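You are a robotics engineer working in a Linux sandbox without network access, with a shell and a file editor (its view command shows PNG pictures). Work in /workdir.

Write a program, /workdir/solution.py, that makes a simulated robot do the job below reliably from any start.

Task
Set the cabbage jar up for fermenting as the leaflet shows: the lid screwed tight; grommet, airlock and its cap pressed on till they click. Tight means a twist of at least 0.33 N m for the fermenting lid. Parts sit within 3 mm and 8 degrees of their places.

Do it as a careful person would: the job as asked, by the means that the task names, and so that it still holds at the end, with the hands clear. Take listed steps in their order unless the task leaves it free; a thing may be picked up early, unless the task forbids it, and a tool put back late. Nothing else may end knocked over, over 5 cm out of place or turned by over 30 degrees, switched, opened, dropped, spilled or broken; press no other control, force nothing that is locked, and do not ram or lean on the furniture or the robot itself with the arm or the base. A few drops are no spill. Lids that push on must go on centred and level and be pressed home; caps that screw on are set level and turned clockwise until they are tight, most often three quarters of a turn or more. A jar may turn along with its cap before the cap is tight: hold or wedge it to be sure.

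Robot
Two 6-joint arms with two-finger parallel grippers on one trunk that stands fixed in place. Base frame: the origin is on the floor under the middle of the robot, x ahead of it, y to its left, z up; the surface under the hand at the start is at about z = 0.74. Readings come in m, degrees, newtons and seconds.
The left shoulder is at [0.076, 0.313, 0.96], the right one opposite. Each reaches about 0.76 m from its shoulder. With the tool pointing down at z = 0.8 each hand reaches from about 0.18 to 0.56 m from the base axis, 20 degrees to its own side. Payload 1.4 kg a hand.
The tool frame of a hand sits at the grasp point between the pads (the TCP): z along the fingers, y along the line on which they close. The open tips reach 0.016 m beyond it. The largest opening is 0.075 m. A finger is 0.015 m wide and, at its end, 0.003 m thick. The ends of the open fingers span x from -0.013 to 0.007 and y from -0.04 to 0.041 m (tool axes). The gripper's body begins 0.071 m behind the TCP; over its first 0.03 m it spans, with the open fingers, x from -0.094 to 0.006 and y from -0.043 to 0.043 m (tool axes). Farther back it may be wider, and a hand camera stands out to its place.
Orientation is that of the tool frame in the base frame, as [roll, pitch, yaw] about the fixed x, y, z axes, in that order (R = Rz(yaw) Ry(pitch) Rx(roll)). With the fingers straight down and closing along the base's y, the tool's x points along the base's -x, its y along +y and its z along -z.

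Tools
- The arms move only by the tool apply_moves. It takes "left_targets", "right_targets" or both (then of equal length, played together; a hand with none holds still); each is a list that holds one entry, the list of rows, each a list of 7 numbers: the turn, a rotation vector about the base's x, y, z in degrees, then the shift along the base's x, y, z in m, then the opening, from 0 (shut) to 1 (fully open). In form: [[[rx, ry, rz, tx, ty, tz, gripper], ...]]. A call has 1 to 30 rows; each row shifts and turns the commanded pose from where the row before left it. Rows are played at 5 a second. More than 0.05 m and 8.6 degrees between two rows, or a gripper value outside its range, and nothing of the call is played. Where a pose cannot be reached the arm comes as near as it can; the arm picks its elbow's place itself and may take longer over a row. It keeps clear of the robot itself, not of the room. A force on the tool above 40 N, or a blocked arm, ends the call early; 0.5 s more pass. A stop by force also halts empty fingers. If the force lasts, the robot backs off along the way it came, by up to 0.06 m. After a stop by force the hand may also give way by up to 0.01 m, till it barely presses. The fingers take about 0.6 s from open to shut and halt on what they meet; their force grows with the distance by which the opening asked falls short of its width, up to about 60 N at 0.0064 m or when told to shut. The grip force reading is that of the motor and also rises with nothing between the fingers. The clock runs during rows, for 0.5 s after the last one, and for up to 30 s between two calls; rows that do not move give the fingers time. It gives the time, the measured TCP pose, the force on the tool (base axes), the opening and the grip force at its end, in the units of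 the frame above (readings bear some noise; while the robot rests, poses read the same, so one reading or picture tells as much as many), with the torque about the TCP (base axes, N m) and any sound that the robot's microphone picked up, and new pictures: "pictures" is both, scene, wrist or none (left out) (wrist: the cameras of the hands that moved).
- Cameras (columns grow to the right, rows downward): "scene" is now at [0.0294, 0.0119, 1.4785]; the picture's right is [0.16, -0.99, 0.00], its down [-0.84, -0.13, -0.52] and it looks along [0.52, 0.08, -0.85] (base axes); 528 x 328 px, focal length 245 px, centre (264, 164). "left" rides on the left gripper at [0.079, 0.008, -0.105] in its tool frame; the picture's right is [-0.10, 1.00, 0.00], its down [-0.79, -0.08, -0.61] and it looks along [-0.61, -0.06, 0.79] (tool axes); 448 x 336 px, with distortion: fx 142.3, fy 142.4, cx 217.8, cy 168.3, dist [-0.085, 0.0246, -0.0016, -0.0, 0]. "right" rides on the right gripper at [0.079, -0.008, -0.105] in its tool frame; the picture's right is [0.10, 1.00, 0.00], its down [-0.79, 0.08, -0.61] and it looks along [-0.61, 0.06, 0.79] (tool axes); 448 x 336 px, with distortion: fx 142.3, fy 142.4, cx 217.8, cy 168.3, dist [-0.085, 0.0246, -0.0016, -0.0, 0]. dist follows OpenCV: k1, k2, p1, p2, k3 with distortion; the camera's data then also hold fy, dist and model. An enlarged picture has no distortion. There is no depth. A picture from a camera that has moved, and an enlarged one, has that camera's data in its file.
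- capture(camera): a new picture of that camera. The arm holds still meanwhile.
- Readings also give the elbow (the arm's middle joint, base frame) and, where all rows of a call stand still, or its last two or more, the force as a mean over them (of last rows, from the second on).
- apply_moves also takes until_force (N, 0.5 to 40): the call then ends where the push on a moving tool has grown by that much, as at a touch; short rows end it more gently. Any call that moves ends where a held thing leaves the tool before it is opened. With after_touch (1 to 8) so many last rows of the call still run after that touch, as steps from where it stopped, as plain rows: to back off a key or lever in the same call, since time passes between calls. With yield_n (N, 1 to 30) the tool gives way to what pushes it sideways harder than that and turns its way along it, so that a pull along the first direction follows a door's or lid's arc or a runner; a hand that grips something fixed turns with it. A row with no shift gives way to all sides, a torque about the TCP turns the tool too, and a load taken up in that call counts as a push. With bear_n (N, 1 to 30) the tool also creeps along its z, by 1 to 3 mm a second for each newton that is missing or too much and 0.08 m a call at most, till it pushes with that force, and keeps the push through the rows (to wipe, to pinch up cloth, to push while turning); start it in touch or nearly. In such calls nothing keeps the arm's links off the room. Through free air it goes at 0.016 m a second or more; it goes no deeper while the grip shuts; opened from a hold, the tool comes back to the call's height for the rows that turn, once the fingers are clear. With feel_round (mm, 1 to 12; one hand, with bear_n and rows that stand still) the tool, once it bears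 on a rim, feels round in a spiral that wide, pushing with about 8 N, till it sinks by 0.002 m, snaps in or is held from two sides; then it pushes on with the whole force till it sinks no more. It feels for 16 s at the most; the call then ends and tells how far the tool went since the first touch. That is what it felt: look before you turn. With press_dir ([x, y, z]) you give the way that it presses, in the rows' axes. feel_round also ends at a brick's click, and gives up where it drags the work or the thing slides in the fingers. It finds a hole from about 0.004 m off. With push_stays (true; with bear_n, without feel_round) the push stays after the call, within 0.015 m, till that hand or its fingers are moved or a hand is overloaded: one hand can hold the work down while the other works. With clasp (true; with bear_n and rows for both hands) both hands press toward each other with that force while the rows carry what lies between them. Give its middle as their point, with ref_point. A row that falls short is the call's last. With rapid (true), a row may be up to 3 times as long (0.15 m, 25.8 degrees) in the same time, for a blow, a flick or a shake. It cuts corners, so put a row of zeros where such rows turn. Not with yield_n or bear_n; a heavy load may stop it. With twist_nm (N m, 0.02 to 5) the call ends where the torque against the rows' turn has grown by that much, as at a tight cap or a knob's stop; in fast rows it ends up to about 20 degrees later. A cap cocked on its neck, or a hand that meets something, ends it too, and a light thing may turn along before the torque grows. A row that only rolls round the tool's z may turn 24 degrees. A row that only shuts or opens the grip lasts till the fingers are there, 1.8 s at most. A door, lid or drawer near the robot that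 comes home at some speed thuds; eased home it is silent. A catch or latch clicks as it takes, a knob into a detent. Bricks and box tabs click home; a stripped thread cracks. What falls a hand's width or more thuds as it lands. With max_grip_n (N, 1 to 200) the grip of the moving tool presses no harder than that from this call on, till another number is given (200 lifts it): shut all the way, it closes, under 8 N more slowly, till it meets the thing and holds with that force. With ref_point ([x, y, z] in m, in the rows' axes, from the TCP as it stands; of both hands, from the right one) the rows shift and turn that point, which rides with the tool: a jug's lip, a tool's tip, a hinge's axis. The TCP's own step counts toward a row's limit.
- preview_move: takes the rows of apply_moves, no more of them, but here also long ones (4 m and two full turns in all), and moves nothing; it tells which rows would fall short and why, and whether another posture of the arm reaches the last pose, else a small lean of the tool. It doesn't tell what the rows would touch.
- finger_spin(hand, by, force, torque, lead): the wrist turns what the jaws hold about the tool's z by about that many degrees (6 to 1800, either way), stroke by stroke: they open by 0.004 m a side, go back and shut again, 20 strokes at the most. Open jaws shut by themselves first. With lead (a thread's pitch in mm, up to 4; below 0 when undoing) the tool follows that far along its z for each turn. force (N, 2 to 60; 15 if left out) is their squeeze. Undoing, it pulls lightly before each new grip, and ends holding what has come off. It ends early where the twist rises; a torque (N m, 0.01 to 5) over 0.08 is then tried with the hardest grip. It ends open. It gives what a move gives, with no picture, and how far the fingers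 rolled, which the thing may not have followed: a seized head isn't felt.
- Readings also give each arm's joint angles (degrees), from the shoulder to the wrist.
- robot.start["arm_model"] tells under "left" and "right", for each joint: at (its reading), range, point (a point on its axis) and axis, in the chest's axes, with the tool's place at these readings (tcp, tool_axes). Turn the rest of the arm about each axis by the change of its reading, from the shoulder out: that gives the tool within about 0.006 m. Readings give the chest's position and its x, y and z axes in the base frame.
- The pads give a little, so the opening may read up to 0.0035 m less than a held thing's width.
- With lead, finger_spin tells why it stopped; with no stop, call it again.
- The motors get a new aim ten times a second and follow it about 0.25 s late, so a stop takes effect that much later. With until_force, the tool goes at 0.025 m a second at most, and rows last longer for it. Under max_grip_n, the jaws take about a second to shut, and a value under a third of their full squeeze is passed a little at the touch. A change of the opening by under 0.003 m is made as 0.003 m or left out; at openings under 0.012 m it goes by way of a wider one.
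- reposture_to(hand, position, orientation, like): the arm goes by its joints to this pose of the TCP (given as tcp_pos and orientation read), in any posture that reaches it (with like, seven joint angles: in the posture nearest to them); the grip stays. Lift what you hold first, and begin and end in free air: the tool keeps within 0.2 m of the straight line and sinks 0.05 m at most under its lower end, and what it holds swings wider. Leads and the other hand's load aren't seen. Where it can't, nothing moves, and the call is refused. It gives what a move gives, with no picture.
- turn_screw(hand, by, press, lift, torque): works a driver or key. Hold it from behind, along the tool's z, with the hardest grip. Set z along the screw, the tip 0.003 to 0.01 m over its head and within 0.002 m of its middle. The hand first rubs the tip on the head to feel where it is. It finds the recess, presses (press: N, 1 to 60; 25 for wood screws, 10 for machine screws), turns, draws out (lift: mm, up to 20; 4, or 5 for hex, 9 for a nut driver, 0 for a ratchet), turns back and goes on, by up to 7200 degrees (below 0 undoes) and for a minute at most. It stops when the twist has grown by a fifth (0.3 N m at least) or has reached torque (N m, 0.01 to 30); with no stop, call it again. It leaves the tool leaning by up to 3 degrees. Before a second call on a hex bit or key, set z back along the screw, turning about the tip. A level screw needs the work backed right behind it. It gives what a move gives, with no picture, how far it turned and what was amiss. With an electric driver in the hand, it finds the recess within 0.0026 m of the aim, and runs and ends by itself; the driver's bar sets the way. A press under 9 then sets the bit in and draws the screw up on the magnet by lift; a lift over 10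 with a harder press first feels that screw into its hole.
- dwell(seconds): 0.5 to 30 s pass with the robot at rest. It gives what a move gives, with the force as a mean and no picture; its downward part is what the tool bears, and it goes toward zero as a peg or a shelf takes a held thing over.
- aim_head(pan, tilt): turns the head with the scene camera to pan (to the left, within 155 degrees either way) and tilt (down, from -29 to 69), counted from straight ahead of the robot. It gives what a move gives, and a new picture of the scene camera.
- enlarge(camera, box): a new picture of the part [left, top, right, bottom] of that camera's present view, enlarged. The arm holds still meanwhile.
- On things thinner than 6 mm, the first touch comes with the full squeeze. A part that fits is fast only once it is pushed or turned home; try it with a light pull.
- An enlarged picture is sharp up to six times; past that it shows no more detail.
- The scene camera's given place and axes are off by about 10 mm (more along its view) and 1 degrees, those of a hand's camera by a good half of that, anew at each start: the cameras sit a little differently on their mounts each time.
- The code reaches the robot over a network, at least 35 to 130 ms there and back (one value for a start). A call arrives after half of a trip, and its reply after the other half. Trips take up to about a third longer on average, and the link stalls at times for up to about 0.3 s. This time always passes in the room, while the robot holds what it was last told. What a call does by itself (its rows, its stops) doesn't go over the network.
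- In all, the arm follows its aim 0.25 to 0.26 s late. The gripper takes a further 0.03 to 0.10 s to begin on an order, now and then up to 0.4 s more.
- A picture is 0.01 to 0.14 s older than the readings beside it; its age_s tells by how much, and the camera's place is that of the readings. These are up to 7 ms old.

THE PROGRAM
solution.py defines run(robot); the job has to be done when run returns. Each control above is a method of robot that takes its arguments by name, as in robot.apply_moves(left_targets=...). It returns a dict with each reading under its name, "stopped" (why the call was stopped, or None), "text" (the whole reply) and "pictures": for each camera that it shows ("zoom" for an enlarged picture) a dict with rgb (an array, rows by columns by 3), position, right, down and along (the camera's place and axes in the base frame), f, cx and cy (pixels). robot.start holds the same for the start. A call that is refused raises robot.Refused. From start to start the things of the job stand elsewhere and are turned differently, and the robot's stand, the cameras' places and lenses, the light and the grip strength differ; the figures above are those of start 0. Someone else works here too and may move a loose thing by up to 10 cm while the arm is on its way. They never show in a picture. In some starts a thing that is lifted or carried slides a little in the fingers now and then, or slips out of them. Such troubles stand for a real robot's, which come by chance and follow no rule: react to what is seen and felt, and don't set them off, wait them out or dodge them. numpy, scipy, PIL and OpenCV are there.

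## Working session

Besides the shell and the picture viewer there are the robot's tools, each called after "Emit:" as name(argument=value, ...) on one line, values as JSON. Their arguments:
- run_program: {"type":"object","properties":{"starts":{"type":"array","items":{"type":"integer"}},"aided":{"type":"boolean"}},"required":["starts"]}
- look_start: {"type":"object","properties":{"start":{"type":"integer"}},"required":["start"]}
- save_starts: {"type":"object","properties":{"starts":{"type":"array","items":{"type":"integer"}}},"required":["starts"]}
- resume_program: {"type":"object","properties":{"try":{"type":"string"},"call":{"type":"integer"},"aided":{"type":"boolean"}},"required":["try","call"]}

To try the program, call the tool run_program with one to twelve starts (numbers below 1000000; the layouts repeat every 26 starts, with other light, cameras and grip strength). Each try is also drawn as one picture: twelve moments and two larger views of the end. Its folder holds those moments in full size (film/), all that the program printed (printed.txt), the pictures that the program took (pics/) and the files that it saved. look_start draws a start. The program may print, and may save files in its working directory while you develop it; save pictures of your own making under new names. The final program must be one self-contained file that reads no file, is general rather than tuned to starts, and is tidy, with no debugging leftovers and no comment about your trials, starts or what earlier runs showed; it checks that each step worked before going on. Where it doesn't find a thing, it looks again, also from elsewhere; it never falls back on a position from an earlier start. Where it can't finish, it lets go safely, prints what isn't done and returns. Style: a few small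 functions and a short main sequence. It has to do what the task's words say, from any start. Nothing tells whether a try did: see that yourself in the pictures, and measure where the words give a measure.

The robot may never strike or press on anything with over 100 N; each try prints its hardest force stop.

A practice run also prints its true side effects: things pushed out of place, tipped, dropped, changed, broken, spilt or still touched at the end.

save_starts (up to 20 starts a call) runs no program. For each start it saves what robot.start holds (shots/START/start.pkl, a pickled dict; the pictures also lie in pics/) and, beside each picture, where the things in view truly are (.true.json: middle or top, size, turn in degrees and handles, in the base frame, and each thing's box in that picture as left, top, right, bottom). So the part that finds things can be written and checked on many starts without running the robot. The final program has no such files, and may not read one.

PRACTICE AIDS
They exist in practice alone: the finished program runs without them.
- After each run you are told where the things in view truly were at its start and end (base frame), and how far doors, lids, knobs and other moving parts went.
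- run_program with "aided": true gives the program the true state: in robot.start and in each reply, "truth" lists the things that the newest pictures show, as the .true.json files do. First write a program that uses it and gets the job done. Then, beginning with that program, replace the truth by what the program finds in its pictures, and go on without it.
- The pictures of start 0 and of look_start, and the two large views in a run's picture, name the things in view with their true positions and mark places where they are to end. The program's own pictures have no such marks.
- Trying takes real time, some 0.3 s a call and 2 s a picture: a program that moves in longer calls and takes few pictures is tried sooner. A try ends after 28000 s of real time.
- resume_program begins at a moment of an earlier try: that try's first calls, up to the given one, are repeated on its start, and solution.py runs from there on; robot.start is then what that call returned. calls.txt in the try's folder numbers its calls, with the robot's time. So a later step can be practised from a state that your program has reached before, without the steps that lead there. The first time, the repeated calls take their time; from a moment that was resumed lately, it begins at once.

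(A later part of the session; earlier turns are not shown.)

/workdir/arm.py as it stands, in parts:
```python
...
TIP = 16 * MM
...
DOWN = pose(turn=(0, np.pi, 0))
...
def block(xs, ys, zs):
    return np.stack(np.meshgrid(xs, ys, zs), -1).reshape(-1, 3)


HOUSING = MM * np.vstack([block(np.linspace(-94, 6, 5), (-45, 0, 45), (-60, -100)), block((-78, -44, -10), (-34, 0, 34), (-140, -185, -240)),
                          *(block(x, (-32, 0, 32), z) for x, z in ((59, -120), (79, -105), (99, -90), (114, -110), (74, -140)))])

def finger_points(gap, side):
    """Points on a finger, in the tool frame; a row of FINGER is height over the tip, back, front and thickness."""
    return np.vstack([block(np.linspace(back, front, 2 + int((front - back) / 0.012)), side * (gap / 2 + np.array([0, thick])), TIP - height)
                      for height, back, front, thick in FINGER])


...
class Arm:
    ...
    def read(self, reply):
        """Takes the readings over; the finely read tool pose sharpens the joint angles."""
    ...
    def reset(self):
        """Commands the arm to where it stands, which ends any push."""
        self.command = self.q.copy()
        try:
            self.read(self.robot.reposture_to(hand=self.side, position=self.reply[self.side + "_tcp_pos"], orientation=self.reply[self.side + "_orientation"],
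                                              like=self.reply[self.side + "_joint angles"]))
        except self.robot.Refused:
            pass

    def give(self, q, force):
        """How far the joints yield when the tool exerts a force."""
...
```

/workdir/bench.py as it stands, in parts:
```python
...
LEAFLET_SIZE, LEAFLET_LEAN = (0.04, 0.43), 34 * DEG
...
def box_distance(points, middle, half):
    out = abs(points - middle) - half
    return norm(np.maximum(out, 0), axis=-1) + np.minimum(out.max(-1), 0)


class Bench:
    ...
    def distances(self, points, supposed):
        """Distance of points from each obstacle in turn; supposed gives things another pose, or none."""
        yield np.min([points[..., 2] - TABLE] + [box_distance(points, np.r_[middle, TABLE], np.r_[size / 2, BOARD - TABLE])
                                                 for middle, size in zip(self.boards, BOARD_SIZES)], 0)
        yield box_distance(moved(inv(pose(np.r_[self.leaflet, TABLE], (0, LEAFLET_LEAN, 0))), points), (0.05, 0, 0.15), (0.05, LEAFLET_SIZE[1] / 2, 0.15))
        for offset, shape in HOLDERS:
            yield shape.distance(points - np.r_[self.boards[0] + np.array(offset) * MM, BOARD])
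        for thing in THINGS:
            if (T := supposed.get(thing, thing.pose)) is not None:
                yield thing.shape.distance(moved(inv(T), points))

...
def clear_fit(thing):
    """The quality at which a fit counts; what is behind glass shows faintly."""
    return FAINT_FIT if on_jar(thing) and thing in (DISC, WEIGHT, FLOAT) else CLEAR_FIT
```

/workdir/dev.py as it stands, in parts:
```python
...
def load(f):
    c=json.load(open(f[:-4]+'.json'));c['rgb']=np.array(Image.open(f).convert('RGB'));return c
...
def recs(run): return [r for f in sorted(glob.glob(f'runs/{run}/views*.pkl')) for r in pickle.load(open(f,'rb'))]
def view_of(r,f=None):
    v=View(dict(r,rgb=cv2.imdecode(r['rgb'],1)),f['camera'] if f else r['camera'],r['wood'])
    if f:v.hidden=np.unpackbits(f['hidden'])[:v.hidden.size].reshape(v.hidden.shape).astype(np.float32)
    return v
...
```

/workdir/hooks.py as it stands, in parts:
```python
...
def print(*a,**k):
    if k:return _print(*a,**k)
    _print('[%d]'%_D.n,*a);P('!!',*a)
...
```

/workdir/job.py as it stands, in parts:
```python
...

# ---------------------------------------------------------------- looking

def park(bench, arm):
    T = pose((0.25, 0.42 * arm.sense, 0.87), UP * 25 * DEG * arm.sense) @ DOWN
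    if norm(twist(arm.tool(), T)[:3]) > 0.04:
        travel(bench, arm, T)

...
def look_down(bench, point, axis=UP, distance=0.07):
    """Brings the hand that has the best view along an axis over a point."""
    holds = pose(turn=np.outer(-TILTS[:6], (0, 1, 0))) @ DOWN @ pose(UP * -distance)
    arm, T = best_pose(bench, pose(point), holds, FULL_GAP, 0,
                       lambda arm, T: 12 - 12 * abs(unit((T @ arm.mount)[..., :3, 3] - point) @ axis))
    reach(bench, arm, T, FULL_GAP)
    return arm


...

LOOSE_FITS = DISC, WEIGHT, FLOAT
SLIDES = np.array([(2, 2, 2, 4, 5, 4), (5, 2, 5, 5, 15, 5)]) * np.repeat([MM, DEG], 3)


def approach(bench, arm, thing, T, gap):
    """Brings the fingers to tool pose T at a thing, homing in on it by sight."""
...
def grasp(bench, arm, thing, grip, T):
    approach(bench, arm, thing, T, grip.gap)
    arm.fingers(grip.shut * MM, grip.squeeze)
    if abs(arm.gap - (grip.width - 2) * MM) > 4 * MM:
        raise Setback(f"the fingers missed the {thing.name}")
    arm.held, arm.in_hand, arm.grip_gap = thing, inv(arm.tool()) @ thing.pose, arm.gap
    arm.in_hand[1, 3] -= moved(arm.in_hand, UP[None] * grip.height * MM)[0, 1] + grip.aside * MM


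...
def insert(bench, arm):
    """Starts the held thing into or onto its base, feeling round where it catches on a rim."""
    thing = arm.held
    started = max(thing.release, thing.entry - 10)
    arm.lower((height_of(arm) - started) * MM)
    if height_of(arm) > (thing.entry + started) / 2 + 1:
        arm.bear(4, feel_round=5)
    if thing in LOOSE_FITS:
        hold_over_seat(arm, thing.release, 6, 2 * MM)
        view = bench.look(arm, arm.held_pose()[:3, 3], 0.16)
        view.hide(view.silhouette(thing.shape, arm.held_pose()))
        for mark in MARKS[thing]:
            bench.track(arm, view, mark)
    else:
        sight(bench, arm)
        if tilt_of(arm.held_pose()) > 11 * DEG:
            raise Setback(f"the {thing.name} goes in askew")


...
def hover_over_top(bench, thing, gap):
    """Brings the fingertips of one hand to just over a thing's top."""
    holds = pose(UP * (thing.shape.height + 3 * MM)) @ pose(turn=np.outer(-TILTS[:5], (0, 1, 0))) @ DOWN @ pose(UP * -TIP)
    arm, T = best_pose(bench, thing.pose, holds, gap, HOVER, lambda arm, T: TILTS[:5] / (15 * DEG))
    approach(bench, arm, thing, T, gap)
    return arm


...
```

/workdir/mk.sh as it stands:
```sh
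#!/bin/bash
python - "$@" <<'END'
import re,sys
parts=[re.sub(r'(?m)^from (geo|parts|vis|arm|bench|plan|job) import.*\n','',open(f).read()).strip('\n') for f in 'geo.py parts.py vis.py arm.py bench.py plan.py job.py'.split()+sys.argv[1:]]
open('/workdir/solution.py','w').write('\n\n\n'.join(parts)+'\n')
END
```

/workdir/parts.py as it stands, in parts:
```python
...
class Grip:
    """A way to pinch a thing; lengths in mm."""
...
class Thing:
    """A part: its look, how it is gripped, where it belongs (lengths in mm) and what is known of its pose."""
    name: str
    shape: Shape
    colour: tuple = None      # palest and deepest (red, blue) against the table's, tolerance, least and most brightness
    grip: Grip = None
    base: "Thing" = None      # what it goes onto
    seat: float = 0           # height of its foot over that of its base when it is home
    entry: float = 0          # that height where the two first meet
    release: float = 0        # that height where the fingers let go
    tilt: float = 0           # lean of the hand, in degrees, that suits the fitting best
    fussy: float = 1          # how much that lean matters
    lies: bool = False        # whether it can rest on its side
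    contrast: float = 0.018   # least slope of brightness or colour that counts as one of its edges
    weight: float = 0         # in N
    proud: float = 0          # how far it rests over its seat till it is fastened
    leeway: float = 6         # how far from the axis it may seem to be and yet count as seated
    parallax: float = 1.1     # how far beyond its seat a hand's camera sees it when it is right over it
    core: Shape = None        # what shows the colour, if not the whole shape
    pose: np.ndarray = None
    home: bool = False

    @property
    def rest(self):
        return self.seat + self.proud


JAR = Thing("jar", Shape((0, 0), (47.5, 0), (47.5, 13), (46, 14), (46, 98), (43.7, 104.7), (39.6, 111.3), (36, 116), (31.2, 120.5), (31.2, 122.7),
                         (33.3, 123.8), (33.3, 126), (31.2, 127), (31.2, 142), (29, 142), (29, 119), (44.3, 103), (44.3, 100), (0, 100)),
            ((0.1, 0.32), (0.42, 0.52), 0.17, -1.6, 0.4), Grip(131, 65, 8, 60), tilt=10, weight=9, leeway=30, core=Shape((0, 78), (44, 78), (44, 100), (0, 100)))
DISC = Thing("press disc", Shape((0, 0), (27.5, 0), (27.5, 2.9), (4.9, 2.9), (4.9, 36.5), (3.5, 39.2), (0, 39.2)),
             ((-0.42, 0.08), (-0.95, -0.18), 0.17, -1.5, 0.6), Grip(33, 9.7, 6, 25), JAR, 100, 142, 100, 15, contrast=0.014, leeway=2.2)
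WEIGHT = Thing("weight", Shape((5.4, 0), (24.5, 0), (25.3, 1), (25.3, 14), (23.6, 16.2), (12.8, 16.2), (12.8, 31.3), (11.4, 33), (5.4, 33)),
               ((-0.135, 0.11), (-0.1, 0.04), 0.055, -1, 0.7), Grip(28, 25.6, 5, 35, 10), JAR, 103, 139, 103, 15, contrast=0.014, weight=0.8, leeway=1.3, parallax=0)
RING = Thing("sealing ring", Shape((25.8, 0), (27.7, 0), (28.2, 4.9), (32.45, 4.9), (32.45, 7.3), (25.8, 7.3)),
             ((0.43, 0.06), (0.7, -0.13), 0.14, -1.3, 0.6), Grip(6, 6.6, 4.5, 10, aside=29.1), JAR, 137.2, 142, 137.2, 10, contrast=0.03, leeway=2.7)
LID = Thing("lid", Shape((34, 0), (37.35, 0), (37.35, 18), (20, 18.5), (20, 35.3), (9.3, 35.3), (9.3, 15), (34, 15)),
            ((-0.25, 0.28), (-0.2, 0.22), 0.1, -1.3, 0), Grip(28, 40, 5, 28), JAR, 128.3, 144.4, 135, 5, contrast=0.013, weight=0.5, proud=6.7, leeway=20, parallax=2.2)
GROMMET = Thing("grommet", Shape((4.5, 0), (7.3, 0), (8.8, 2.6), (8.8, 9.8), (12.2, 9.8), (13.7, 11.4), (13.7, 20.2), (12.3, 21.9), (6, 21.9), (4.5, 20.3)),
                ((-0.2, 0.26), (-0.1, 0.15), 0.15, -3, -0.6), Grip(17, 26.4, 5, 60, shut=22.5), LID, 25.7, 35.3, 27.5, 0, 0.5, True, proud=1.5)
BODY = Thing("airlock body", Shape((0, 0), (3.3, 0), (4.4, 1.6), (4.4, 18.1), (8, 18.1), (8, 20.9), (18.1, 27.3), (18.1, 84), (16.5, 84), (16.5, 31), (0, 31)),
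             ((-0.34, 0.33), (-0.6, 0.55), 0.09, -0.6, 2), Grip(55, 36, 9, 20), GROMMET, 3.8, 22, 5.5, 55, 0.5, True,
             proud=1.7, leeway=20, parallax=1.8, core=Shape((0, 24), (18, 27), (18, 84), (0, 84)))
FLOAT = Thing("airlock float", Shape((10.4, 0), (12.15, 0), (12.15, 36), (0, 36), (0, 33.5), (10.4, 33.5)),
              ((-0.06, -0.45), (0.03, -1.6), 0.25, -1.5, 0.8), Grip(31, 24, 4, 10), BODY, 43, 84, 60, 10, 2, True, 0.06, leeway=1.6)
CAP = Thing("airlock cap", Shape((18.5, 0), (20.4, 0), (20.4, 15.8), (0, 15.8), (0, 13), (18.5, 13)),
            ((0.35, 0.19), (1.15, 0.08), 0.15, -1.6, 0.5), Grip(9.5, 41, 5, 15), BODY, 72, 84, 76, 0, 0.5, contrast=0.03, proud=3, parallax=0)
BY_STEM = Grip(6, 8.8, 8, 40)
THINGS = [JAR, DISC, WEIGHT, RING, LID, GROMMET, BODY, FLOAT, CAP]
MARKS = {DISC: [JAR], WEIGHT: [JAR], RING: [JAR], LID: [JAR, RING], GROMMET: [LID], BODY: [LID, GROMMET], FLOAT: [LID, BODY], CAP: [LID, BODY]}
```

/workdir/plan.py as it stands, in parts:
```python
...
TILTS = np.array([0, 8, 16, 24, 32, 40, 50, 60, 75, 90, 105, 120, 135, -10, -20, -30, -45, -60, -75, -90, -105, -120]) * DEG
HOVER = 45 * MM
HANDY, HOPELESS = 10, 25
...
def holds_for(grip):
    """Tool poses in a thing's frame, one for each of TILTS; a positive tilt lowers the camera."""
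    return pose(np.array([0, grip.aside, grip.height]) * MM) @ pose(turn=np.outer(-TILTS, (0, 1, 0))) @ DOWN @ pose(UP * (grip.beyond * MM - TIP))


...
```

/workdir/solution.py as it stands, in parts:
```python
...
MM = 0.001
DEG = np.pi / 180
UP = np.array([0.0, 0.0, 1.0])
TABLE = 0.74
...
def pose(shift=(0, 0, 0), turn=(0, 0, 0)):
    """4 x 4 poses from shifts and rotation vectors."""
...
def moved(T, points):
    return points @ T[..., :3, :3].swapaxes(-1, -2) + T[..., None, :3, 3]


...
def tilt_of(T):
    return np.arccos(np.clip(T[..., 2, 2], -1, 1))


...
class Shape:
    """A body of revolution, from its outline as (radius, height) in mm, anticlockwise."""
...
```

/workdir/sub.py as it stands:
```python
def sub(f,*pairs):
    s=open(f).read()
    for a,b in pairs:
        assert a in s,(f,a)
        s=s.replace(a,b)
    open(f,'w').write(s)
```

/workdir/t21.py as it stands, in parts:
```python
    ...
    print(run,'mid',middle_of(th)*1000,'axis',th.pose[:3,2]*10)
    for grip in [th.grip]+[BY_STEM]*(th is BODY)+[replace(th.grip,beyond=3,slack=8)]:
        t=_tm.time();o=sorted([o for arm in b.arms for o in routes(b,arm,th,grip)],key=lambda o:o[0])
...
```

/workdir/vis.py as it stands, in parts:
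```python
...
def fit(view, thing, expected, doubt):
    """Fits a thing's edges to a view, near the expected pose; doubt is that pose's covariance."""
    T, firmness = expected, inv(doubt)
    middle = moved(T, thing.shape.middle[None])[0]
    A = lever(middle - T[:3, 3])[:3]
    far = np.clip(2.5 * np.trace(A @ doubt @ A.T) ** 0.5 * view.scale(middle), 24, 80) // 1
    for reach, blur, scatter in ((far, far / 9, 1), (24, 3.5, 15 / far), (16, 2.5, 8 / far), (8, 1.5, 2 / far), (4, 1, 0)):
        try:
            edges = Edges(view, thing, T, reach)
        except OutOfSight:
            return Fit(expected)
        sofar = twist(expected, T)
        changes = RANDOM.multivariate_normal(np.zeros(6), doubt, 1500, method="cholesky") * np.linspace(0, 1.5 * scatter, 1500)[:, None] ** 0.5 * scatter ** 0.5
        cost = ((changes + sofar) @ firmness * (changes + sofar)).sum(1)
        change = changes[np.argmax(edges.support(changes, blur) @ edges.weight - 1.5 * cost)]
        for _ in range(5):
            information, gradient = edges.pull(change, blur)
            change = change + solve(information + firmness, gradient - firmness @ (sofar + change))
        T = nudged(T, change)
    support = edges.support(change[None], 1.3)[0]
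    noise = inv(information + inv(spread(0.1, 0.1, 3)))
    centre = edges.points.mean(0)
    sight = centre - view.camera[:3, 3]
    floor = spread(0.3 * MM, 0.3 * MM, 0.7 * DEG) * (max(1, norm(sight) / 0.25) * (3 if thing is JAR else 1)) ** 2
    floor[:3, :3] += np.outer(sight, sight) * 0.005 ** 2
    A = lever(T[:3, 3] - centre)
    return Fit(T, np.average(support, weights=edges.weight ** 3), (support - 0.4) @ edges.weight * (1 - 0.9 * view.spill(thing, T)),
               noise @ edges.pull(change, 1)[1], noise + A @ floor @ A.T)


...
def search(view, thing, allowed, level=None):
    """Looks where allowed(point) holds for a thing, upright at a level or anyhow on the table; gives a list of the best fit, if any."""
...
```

```bash
cd /workdir && cat > e8.py <<'EOF'
from sub import sub
s=open('parts.py').read()
s=s[:s.index('JAR = Thing(')]+'''JAR = Thing(
    "jar", Shape((0, 0), (47.5, 0), (47.5, 13), (46, 14), (46, 98), (43.7, 104.7), (39.6, 111.3), (36, 116), (31.2, 120.5), (31.2, 122.7),
                 (33.3, 123.8), (33.3, 126), (31.2, 127), (31.2, 142), (29, 142), (29, 119), (44.3, 103), (44.3, 100), (0, 100)),
    colour=((0.1, 0.32), (0.42, 0.52), 0.17, -1.6, 0.4), core=Shape((0, 78), (44, 78), (44, 100), (0, 100)),
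    grip=Grip(131, 65, 8, 60), tilt=10, weight=9, leeway=30)
DISC = Thing(
    "press disc", Shape((0, 0), (27.5, 0), (27.5, 2.9), (4.9, 2.9), (4.9, 36.5), (3.5, 39.2), (0, 39.2)),
    colour=((-0.42, 0.08), (-0.95, -0.18), 0.17, -1.5, 0.6), contrast=0.014, parallax=1.1,
    grip=Grip(33, 9.7, 6, 25), tilt=15,
    base=JAR, seat=100, entry=142, release=100, leeway=2.2)
WEIGHT = Thing(
    "weight", Shape((5.4, 0), (24.5, 0), (25.3, 1), (25.3, 14), (23.6, 16.2), (12.8, 16.2), (12.8, 31.3), (11.4, 33), (5.4, 33)),
    colour=((-0.135, 0.11), (-0.1, 0.04), 0.055, -1, 0.7), contrast=0.014,
    grip=Grip(28, 25.6, 5, 35, slack=10), tilt=15, weight=0.8,
    base=JAR, seat=103, entry=139, release=103, leeway=1.3)
RING = Thing(
    "sealing ring", Shape((25.8, 0), (27.7, 0), (28.2, 4.9), (32.45, 4.9), (32.45, 7.3), (25.8, 7.3)),
    colour=((0.43, 0.06), (0.7, -0.13), 0.14, -1.3, 0.6), contrast=0.03, parallax=1.1,
    grip=Grip(6, 6.6, 4.5, 10, aside=29.1), tilt=10,
    base=JAR, seat=137.2, entry=142, release=137.2, leeway=2.7)
LID = Thing(
    "lid", Shape((34, 0), (37.35, 0), (37.35, 18), (20, 18.5), (20, 35.3), (9.3, 35.3), (9.3, 15), (34, 15)),
    colour=((-0.25, 0.28), (-0.2, 0.22), 0.1, -1.3, 0), contrast=0.013, parallax=2.2,
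    grip=Grip(28, 40, 5, 28), tilt=5, weight=0.5,
    base=JAR, seat=128.3, entry=144.4, release=135, proud=6.7, leeway=20)
GROMMET = Thing(
    "grommet", Shape((4.5, 0), (7.3, 0), (8.8, 2.6), (8.8, 9.8), (12.2, 9.8), (13.7, 11.4), (13.7, 20.2), (12.3, 21.9), (6, 21.9),
                     (4.5, 20.3)),
    colour=((-0.2, 0.26), (-0.1, 0.15), 0.15, -3, -0.6), parallax=1.1, lies=True,
    grip=Grip(17, 26.4, 5, 60, shut=22.5), fussy=0.5,
    base=LID, seat=25.7, entry=35.3, release=27.5, proud=1.5)
BODY = Thing(
    "airlock body", Shape((0, 0), (3.3, 0), (4.4, 1.6), (4.4, 18.1), (8, 18.1), (8, 20.9), (18.1, 27.3), (18.1, 84), (16.5, 84),
                          (16.5, 31), (0, 31)),
    colour=((-0.34, 0.33), (-0.6, 0.55), 0.09, -0.6, 2), core=Shape((0, 24), (18, 27), (18, 84), (0, 84)), parallax=1.8, lies=True,
    grip=Grip(55, 36, 9, 20), tilt=55, fussy=0.5,
    base=GROMMET, seat=3.8, entry=22, release=5.5, proud=1.7, leeway=20)
FLOAT = Thing(
    "airlock float", Shape((10.4, 0), (12.15, 0), (12.15, 36), (0, 36), (0, 33.5), (10.4, 33.5)),
    colour=((-0.06, -0.45), (0.03, -1.6), 0.25, -1.5, 0.8), contrast=0.06, parallax=1.1, lies=True,
    grip=Grip(31, 24, 4, 10), tilt=10, fussy=2,
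    base=BODY, seat=43, entry=84, release=60, leeway=1.6)
CAP = Thing(
    "airlock cap", Shape((18.5, 0), (20.4, 0), (20.4, 15.8), (0, 15.8), (0, 13), (18.5, 13)),
    colour=((0.35, 0.19), (1.15, 0.08), 0.15, -1.6, 0.5), contrast=0.03,
    grip=Grip(9.5, 41, 5, 15), fussy=0.5,
    base=BODY, seat=72, entry=84, release=76, proud=3)
BY_STEM = Grip(6, 8.8, 8, 40)
THINGS = [JAR, DISC, WEIGHT, RING, LID, GROMMET, BODY, FLOAT, CAP]
LOOSE_FITS = DISC, WEIGHT, FLOAT
MARKS = {DISC: [JAR], WEIGHT: [JAR], RING: [JAR], LID: [JAR, RING],  # what each thing is lined up by
         GROMMET: [LID], BODY: [LID, GROMMET], FLOAT: [LID, BODY], CAP: [LID, BODY]}
'''
a,b=s.index('    colour: tuple'),s.index('    pose: np.ndarray')
s=s[:a]+'''    colour: tuple             # palest and deepest (red, blue) against the table's, tolerance, least and most brightness
    grip: Grip
    core: Shape = None        # what shows the colour, if not the whole shape
    contrast: float = 0.018   # least slope of brightness or colour that counts as one of its edges
    parallax: float = 0       # how far beyond its seat a hand's camera sees it when it is right over it
    lies: bool = False        # whether it can rest on its side
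    tilt: float = 0           # lean of the hand, in degrees, that suits the fitting best
    fussy: float = 1          # how much that lean matters
    weight: float = 0         # in N
    base: "Thing" = None      # what it goes onto
    seat: float = 0           # height of its foot over that of its base when it is home
    entry: float = 0          # that height where the two first meet
    release: float = 0        # that height where the fingers let go
    proud: float = 0          # how far it rests over its seat till it is fastened
    leeway: float = 6         # how far from the axis it may seem to be and yet count as seated
'''+s[b:]
open('parts.py','w').write(s)
sub('job.py',('LOOSE_FITS = DISC, WEIGHT, FLOAT\nSLIDES = np.array([(2, 2, 2, 4, 5, 4), (5, 2, 5, 5, 15, 5)]) * np.repeat([MM, DEG], 3)\n\n\n',''),
('-- looking\n\n','-- looking\n\nSLIDES = np.array([(2, 2, 2, 4, 5, 4), (5, 2, 5, 5, 15, 5)]) * np.repeat([MM, DEG], 3)  # of a thing in the fingers\n\n\n'),
('if abs(arm.gap - (grip.width - 2) * MM) > 4 * MM:','if not (grip.shut or grip.width) - 6 < arm.gap / MM < grip.width + 2.5:'))
sub('bench.py',('thing in (DISC, WEIGHT, FLOAT)','thing in LOOSE_FITS'),
('''        yield box_distance(moved(inv(pose(np.r_[self.leaflet, TABLE], (0, LEAFLET_LEAN, 0))), points), (0.05''','''        leaflet = pose(np.r_[self.leaflet, TABLE], (0, LEAFLET_LEAN, 0))
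        yield box_distance(moved(inv(leaflet), points), (0.05'''))
sub('vis.py',('''method="cholesky") * np.linspace(0, 1.5 * scatter, 1500)[:, None] ** 0.5 * scatter ** 0.5
''','''method="cholesky")
        changes *= scatter * np.linspace(0, 1.5, len(changes))[:, None] ** 0.5
'''))
sub('arm.py',('(-60, -100)), block((-78','(-60, -100)),\n                          block((-78'),
('''    return np.vstack([block(np.linspace(back, front, 2 + int((front - back) / 0.012)), side * (gap / 2 + np.array([0, thick])), TIP - height)
                      for''','''    return np.vstack([block(np.linspace(back, front, 2 + int((front - back) / 0.012)), side * (gap / 2 + np.r_[0, thick]), TIP - height)
                      for'''),
('''        try:
            self.read(self.robot.reposture_to(hand=self.side, position=self.reply[self.side + "_tcp_pos"], orientation=self.reply[self.side + "_orientation"],
                                              like=self.reply[self.side + "_joint angles"]))
        except self.robot.Refused:
            pass
''','''        position, orientation, angles = (self.reply[self.side + key] for key in ("_tcp_pos", "_orientation", "_joint angles"))
        with suppress(self.robot.Refused):
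            self.read(self.robot.reposture_to(hand=self.side, position=position, orientation=orientation, like=angles))
'''))
sub('plan.py',('''    return pose(np.array([0, grip.aside, grip.height]) * MM) @ pose(turn=np.outer(-TILTS, (0, 1, 0))) @ DOWN @ pose(UP * (grip.beyond * MM - TIP))''',
'''    return pose(np.array([0, grip.aside, grip.height]) * MM) @ LEANS @ pose(UP * (grip.beyond * MM - TIP))'''),
('HOVER = 45','LEANS = pose(turn=np.outer(-TILTS, (0, 1, 0))) @ DOWN\nHOVER = 45'))
sub('job.py',('pose(turn=np.outer(-TILTS[:6], (0, 1, 0))) @ DOWN','LEANS[:6]'),('pose(turn=np.outer(-TILTS[:5], (0, 1, 0))) @ DOWN','LEANS[:5]'))
EOF
python - <<'EOF'
import pickle,dataclasses,parts
pickle.dump([{k:(getattr(v,'outline',None).tolist() if hasattr(v,'outline') else getattr(v,'name',None) or repr(v)) for k,v in vars(t).items()} for t in parts.THINGS],open('/tmp/old.pkl','wb'))
EOF
python e8.py; python - <<'EOF'
import pickle,dataclasses,parts
new=[{k:(getattr(v,'outline',None).tolist() if hasattr(v,'outline') else getattr(v,'name',None) or repr(v)) for k,v in vars(t).items()} for t in parts.THINGS]
print(new==pickle.load(open('/tmp/old.pkl','rb')))
EOF
cat > t30.py <<'EOF'
from dev import *
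for run,ns in (('035_start34',(627,644,696,713)),('035_start11',(685,706,725))):
    for r in recs(run):
        if r['n'] in ns:
            v=view_of(r,r['fits'][0]);f=search(v,FLOAT,lambda p:True)[0];print(r['n'],'%.2f %.0f'%(f.quality,f.evidence),round(tilt_of(f.pose)/DEG),r['truth']['airlock float']['tilt'],end='; ')
EOF
python t30.py; sed -i "s/^for run,tag,th in .*/for run,tag,th in (('035_start40','float',FLOAT),('032_start5','float',FLOAT),('035_start9','body',BODY),('035_start34','body',BODY)):/; s/beyond=3/beyond=4/" t21.py; python t21.py; ./mk.sh; python -c "import solution"; awk 'length>140' solution.py | wc -l
```

```text
False
627 0.72 34 1 0; 644 0.73 30 1 0; 696 0.70 31 2 0; 713 0.70 30 3 0; 685 0.73 34 89 90; 706 0.83 43 67 89; 725 0.87 45 71 89; 035_start40 mid [ 488.5 -216.4  742.6] axis [  0.6 -10.0   0.3]
   31 4 cost 21.2 right tilt -90 z [ -0.6  -0.3 -10.0] [-0.0 -1.0  0.0] 3s
   31 4 cost 20.7 right tilt -90 z [ -0.6  -0.3 -10.0] [-0.0 -1.0  0.0] 3s
032_start5 mid [620.7 -79.8 759.3] axis [8.7 0.1 4.9]
   31 4 cost 10.4 right tilt 105 z [ 7.0 -0.1 -7.1] [-0.7  0.7  0.0] 3s
   31 4 cost 10.8 right tilt 105 z [ 7.0 -0.1 -7.1] [-0.7  0.7  0.0] 3s
035_start9 mid [571.9 -70.4 765.7] axis [ 8.2 -5.7 -0.1]
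   55 9 cost 13.5 left tilt 135 z [ 4.6 -5.6 -6.9] [0.7 0.7 0.0] 4s
   6 8 cost 6.9 left tilt 120 z [ 3.9 -3.0 -8.7] [0.7 0.7 0.0] 5s
   55 4 cost 7.0 right tilt 105 z [ 3.3  0.5 -9.4] [0.7 0.7 0.0] 4s
035_start34 mid [590.6 -85.7 754.3] axis [ 9.8 -1.9  0.1]
   55 9 cost 26.7 right tilt 120 z [ 5.2  0.3 -8.5] [ 0.7 -0.7  0.0] 4s
   6 8 cost 24.5 right tilt 120 z [ 4.8 -1.9 -8.6] [ 0.7 -0.7  0.0] 4s
   55 4 cost 7.7 right tilt 120 z [ 4.8 -1.9 -8.6] [ 0.7 -0.7  0.0] 4s
0
```

```bash
cd /workdir && ./mk.sh && python -c "import solution" && wc -l solution.py geo.py parts.py vis.py arm.py bench.py plan.py job.py && ls
```

```text
  1521 solution.py
   152 geo.py
   100 parts.py
   221 vis.py
   245 arm.py
   211 bench.py
   127 plan.py
   483 job.py
  3060 total
arm.py
arm0.py
bench.py
dev.py
dims.py
e1.py
e2.py
e3.py
e4.py
e5.py
e6.py
e7.py
e8.py
exp
geo.py
hooks.py
job.py
kin.py
lagv.py
lg.sh
lib.py
mk.sh
off.py
parts.py
pics
plan.py
runs
sheet.py
shots
show.py
solution.py
st.sh
start0
state.py
sub.py
t1.py
t10.py
t11.py
t12.py
t13.py
t14.py
t15.py
t16.py
t17.py
t18.py
t19.py
t2.py
t20.py
t21.py
t22.py
t23.py
t24.py
t25.py
t26.py
t27.py
t28.py
t29.py
t3.py
t30.py
t4.py
t5.py
t6.py
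t7.py
t8.py
t9.py
vis.py
vis0.py
```

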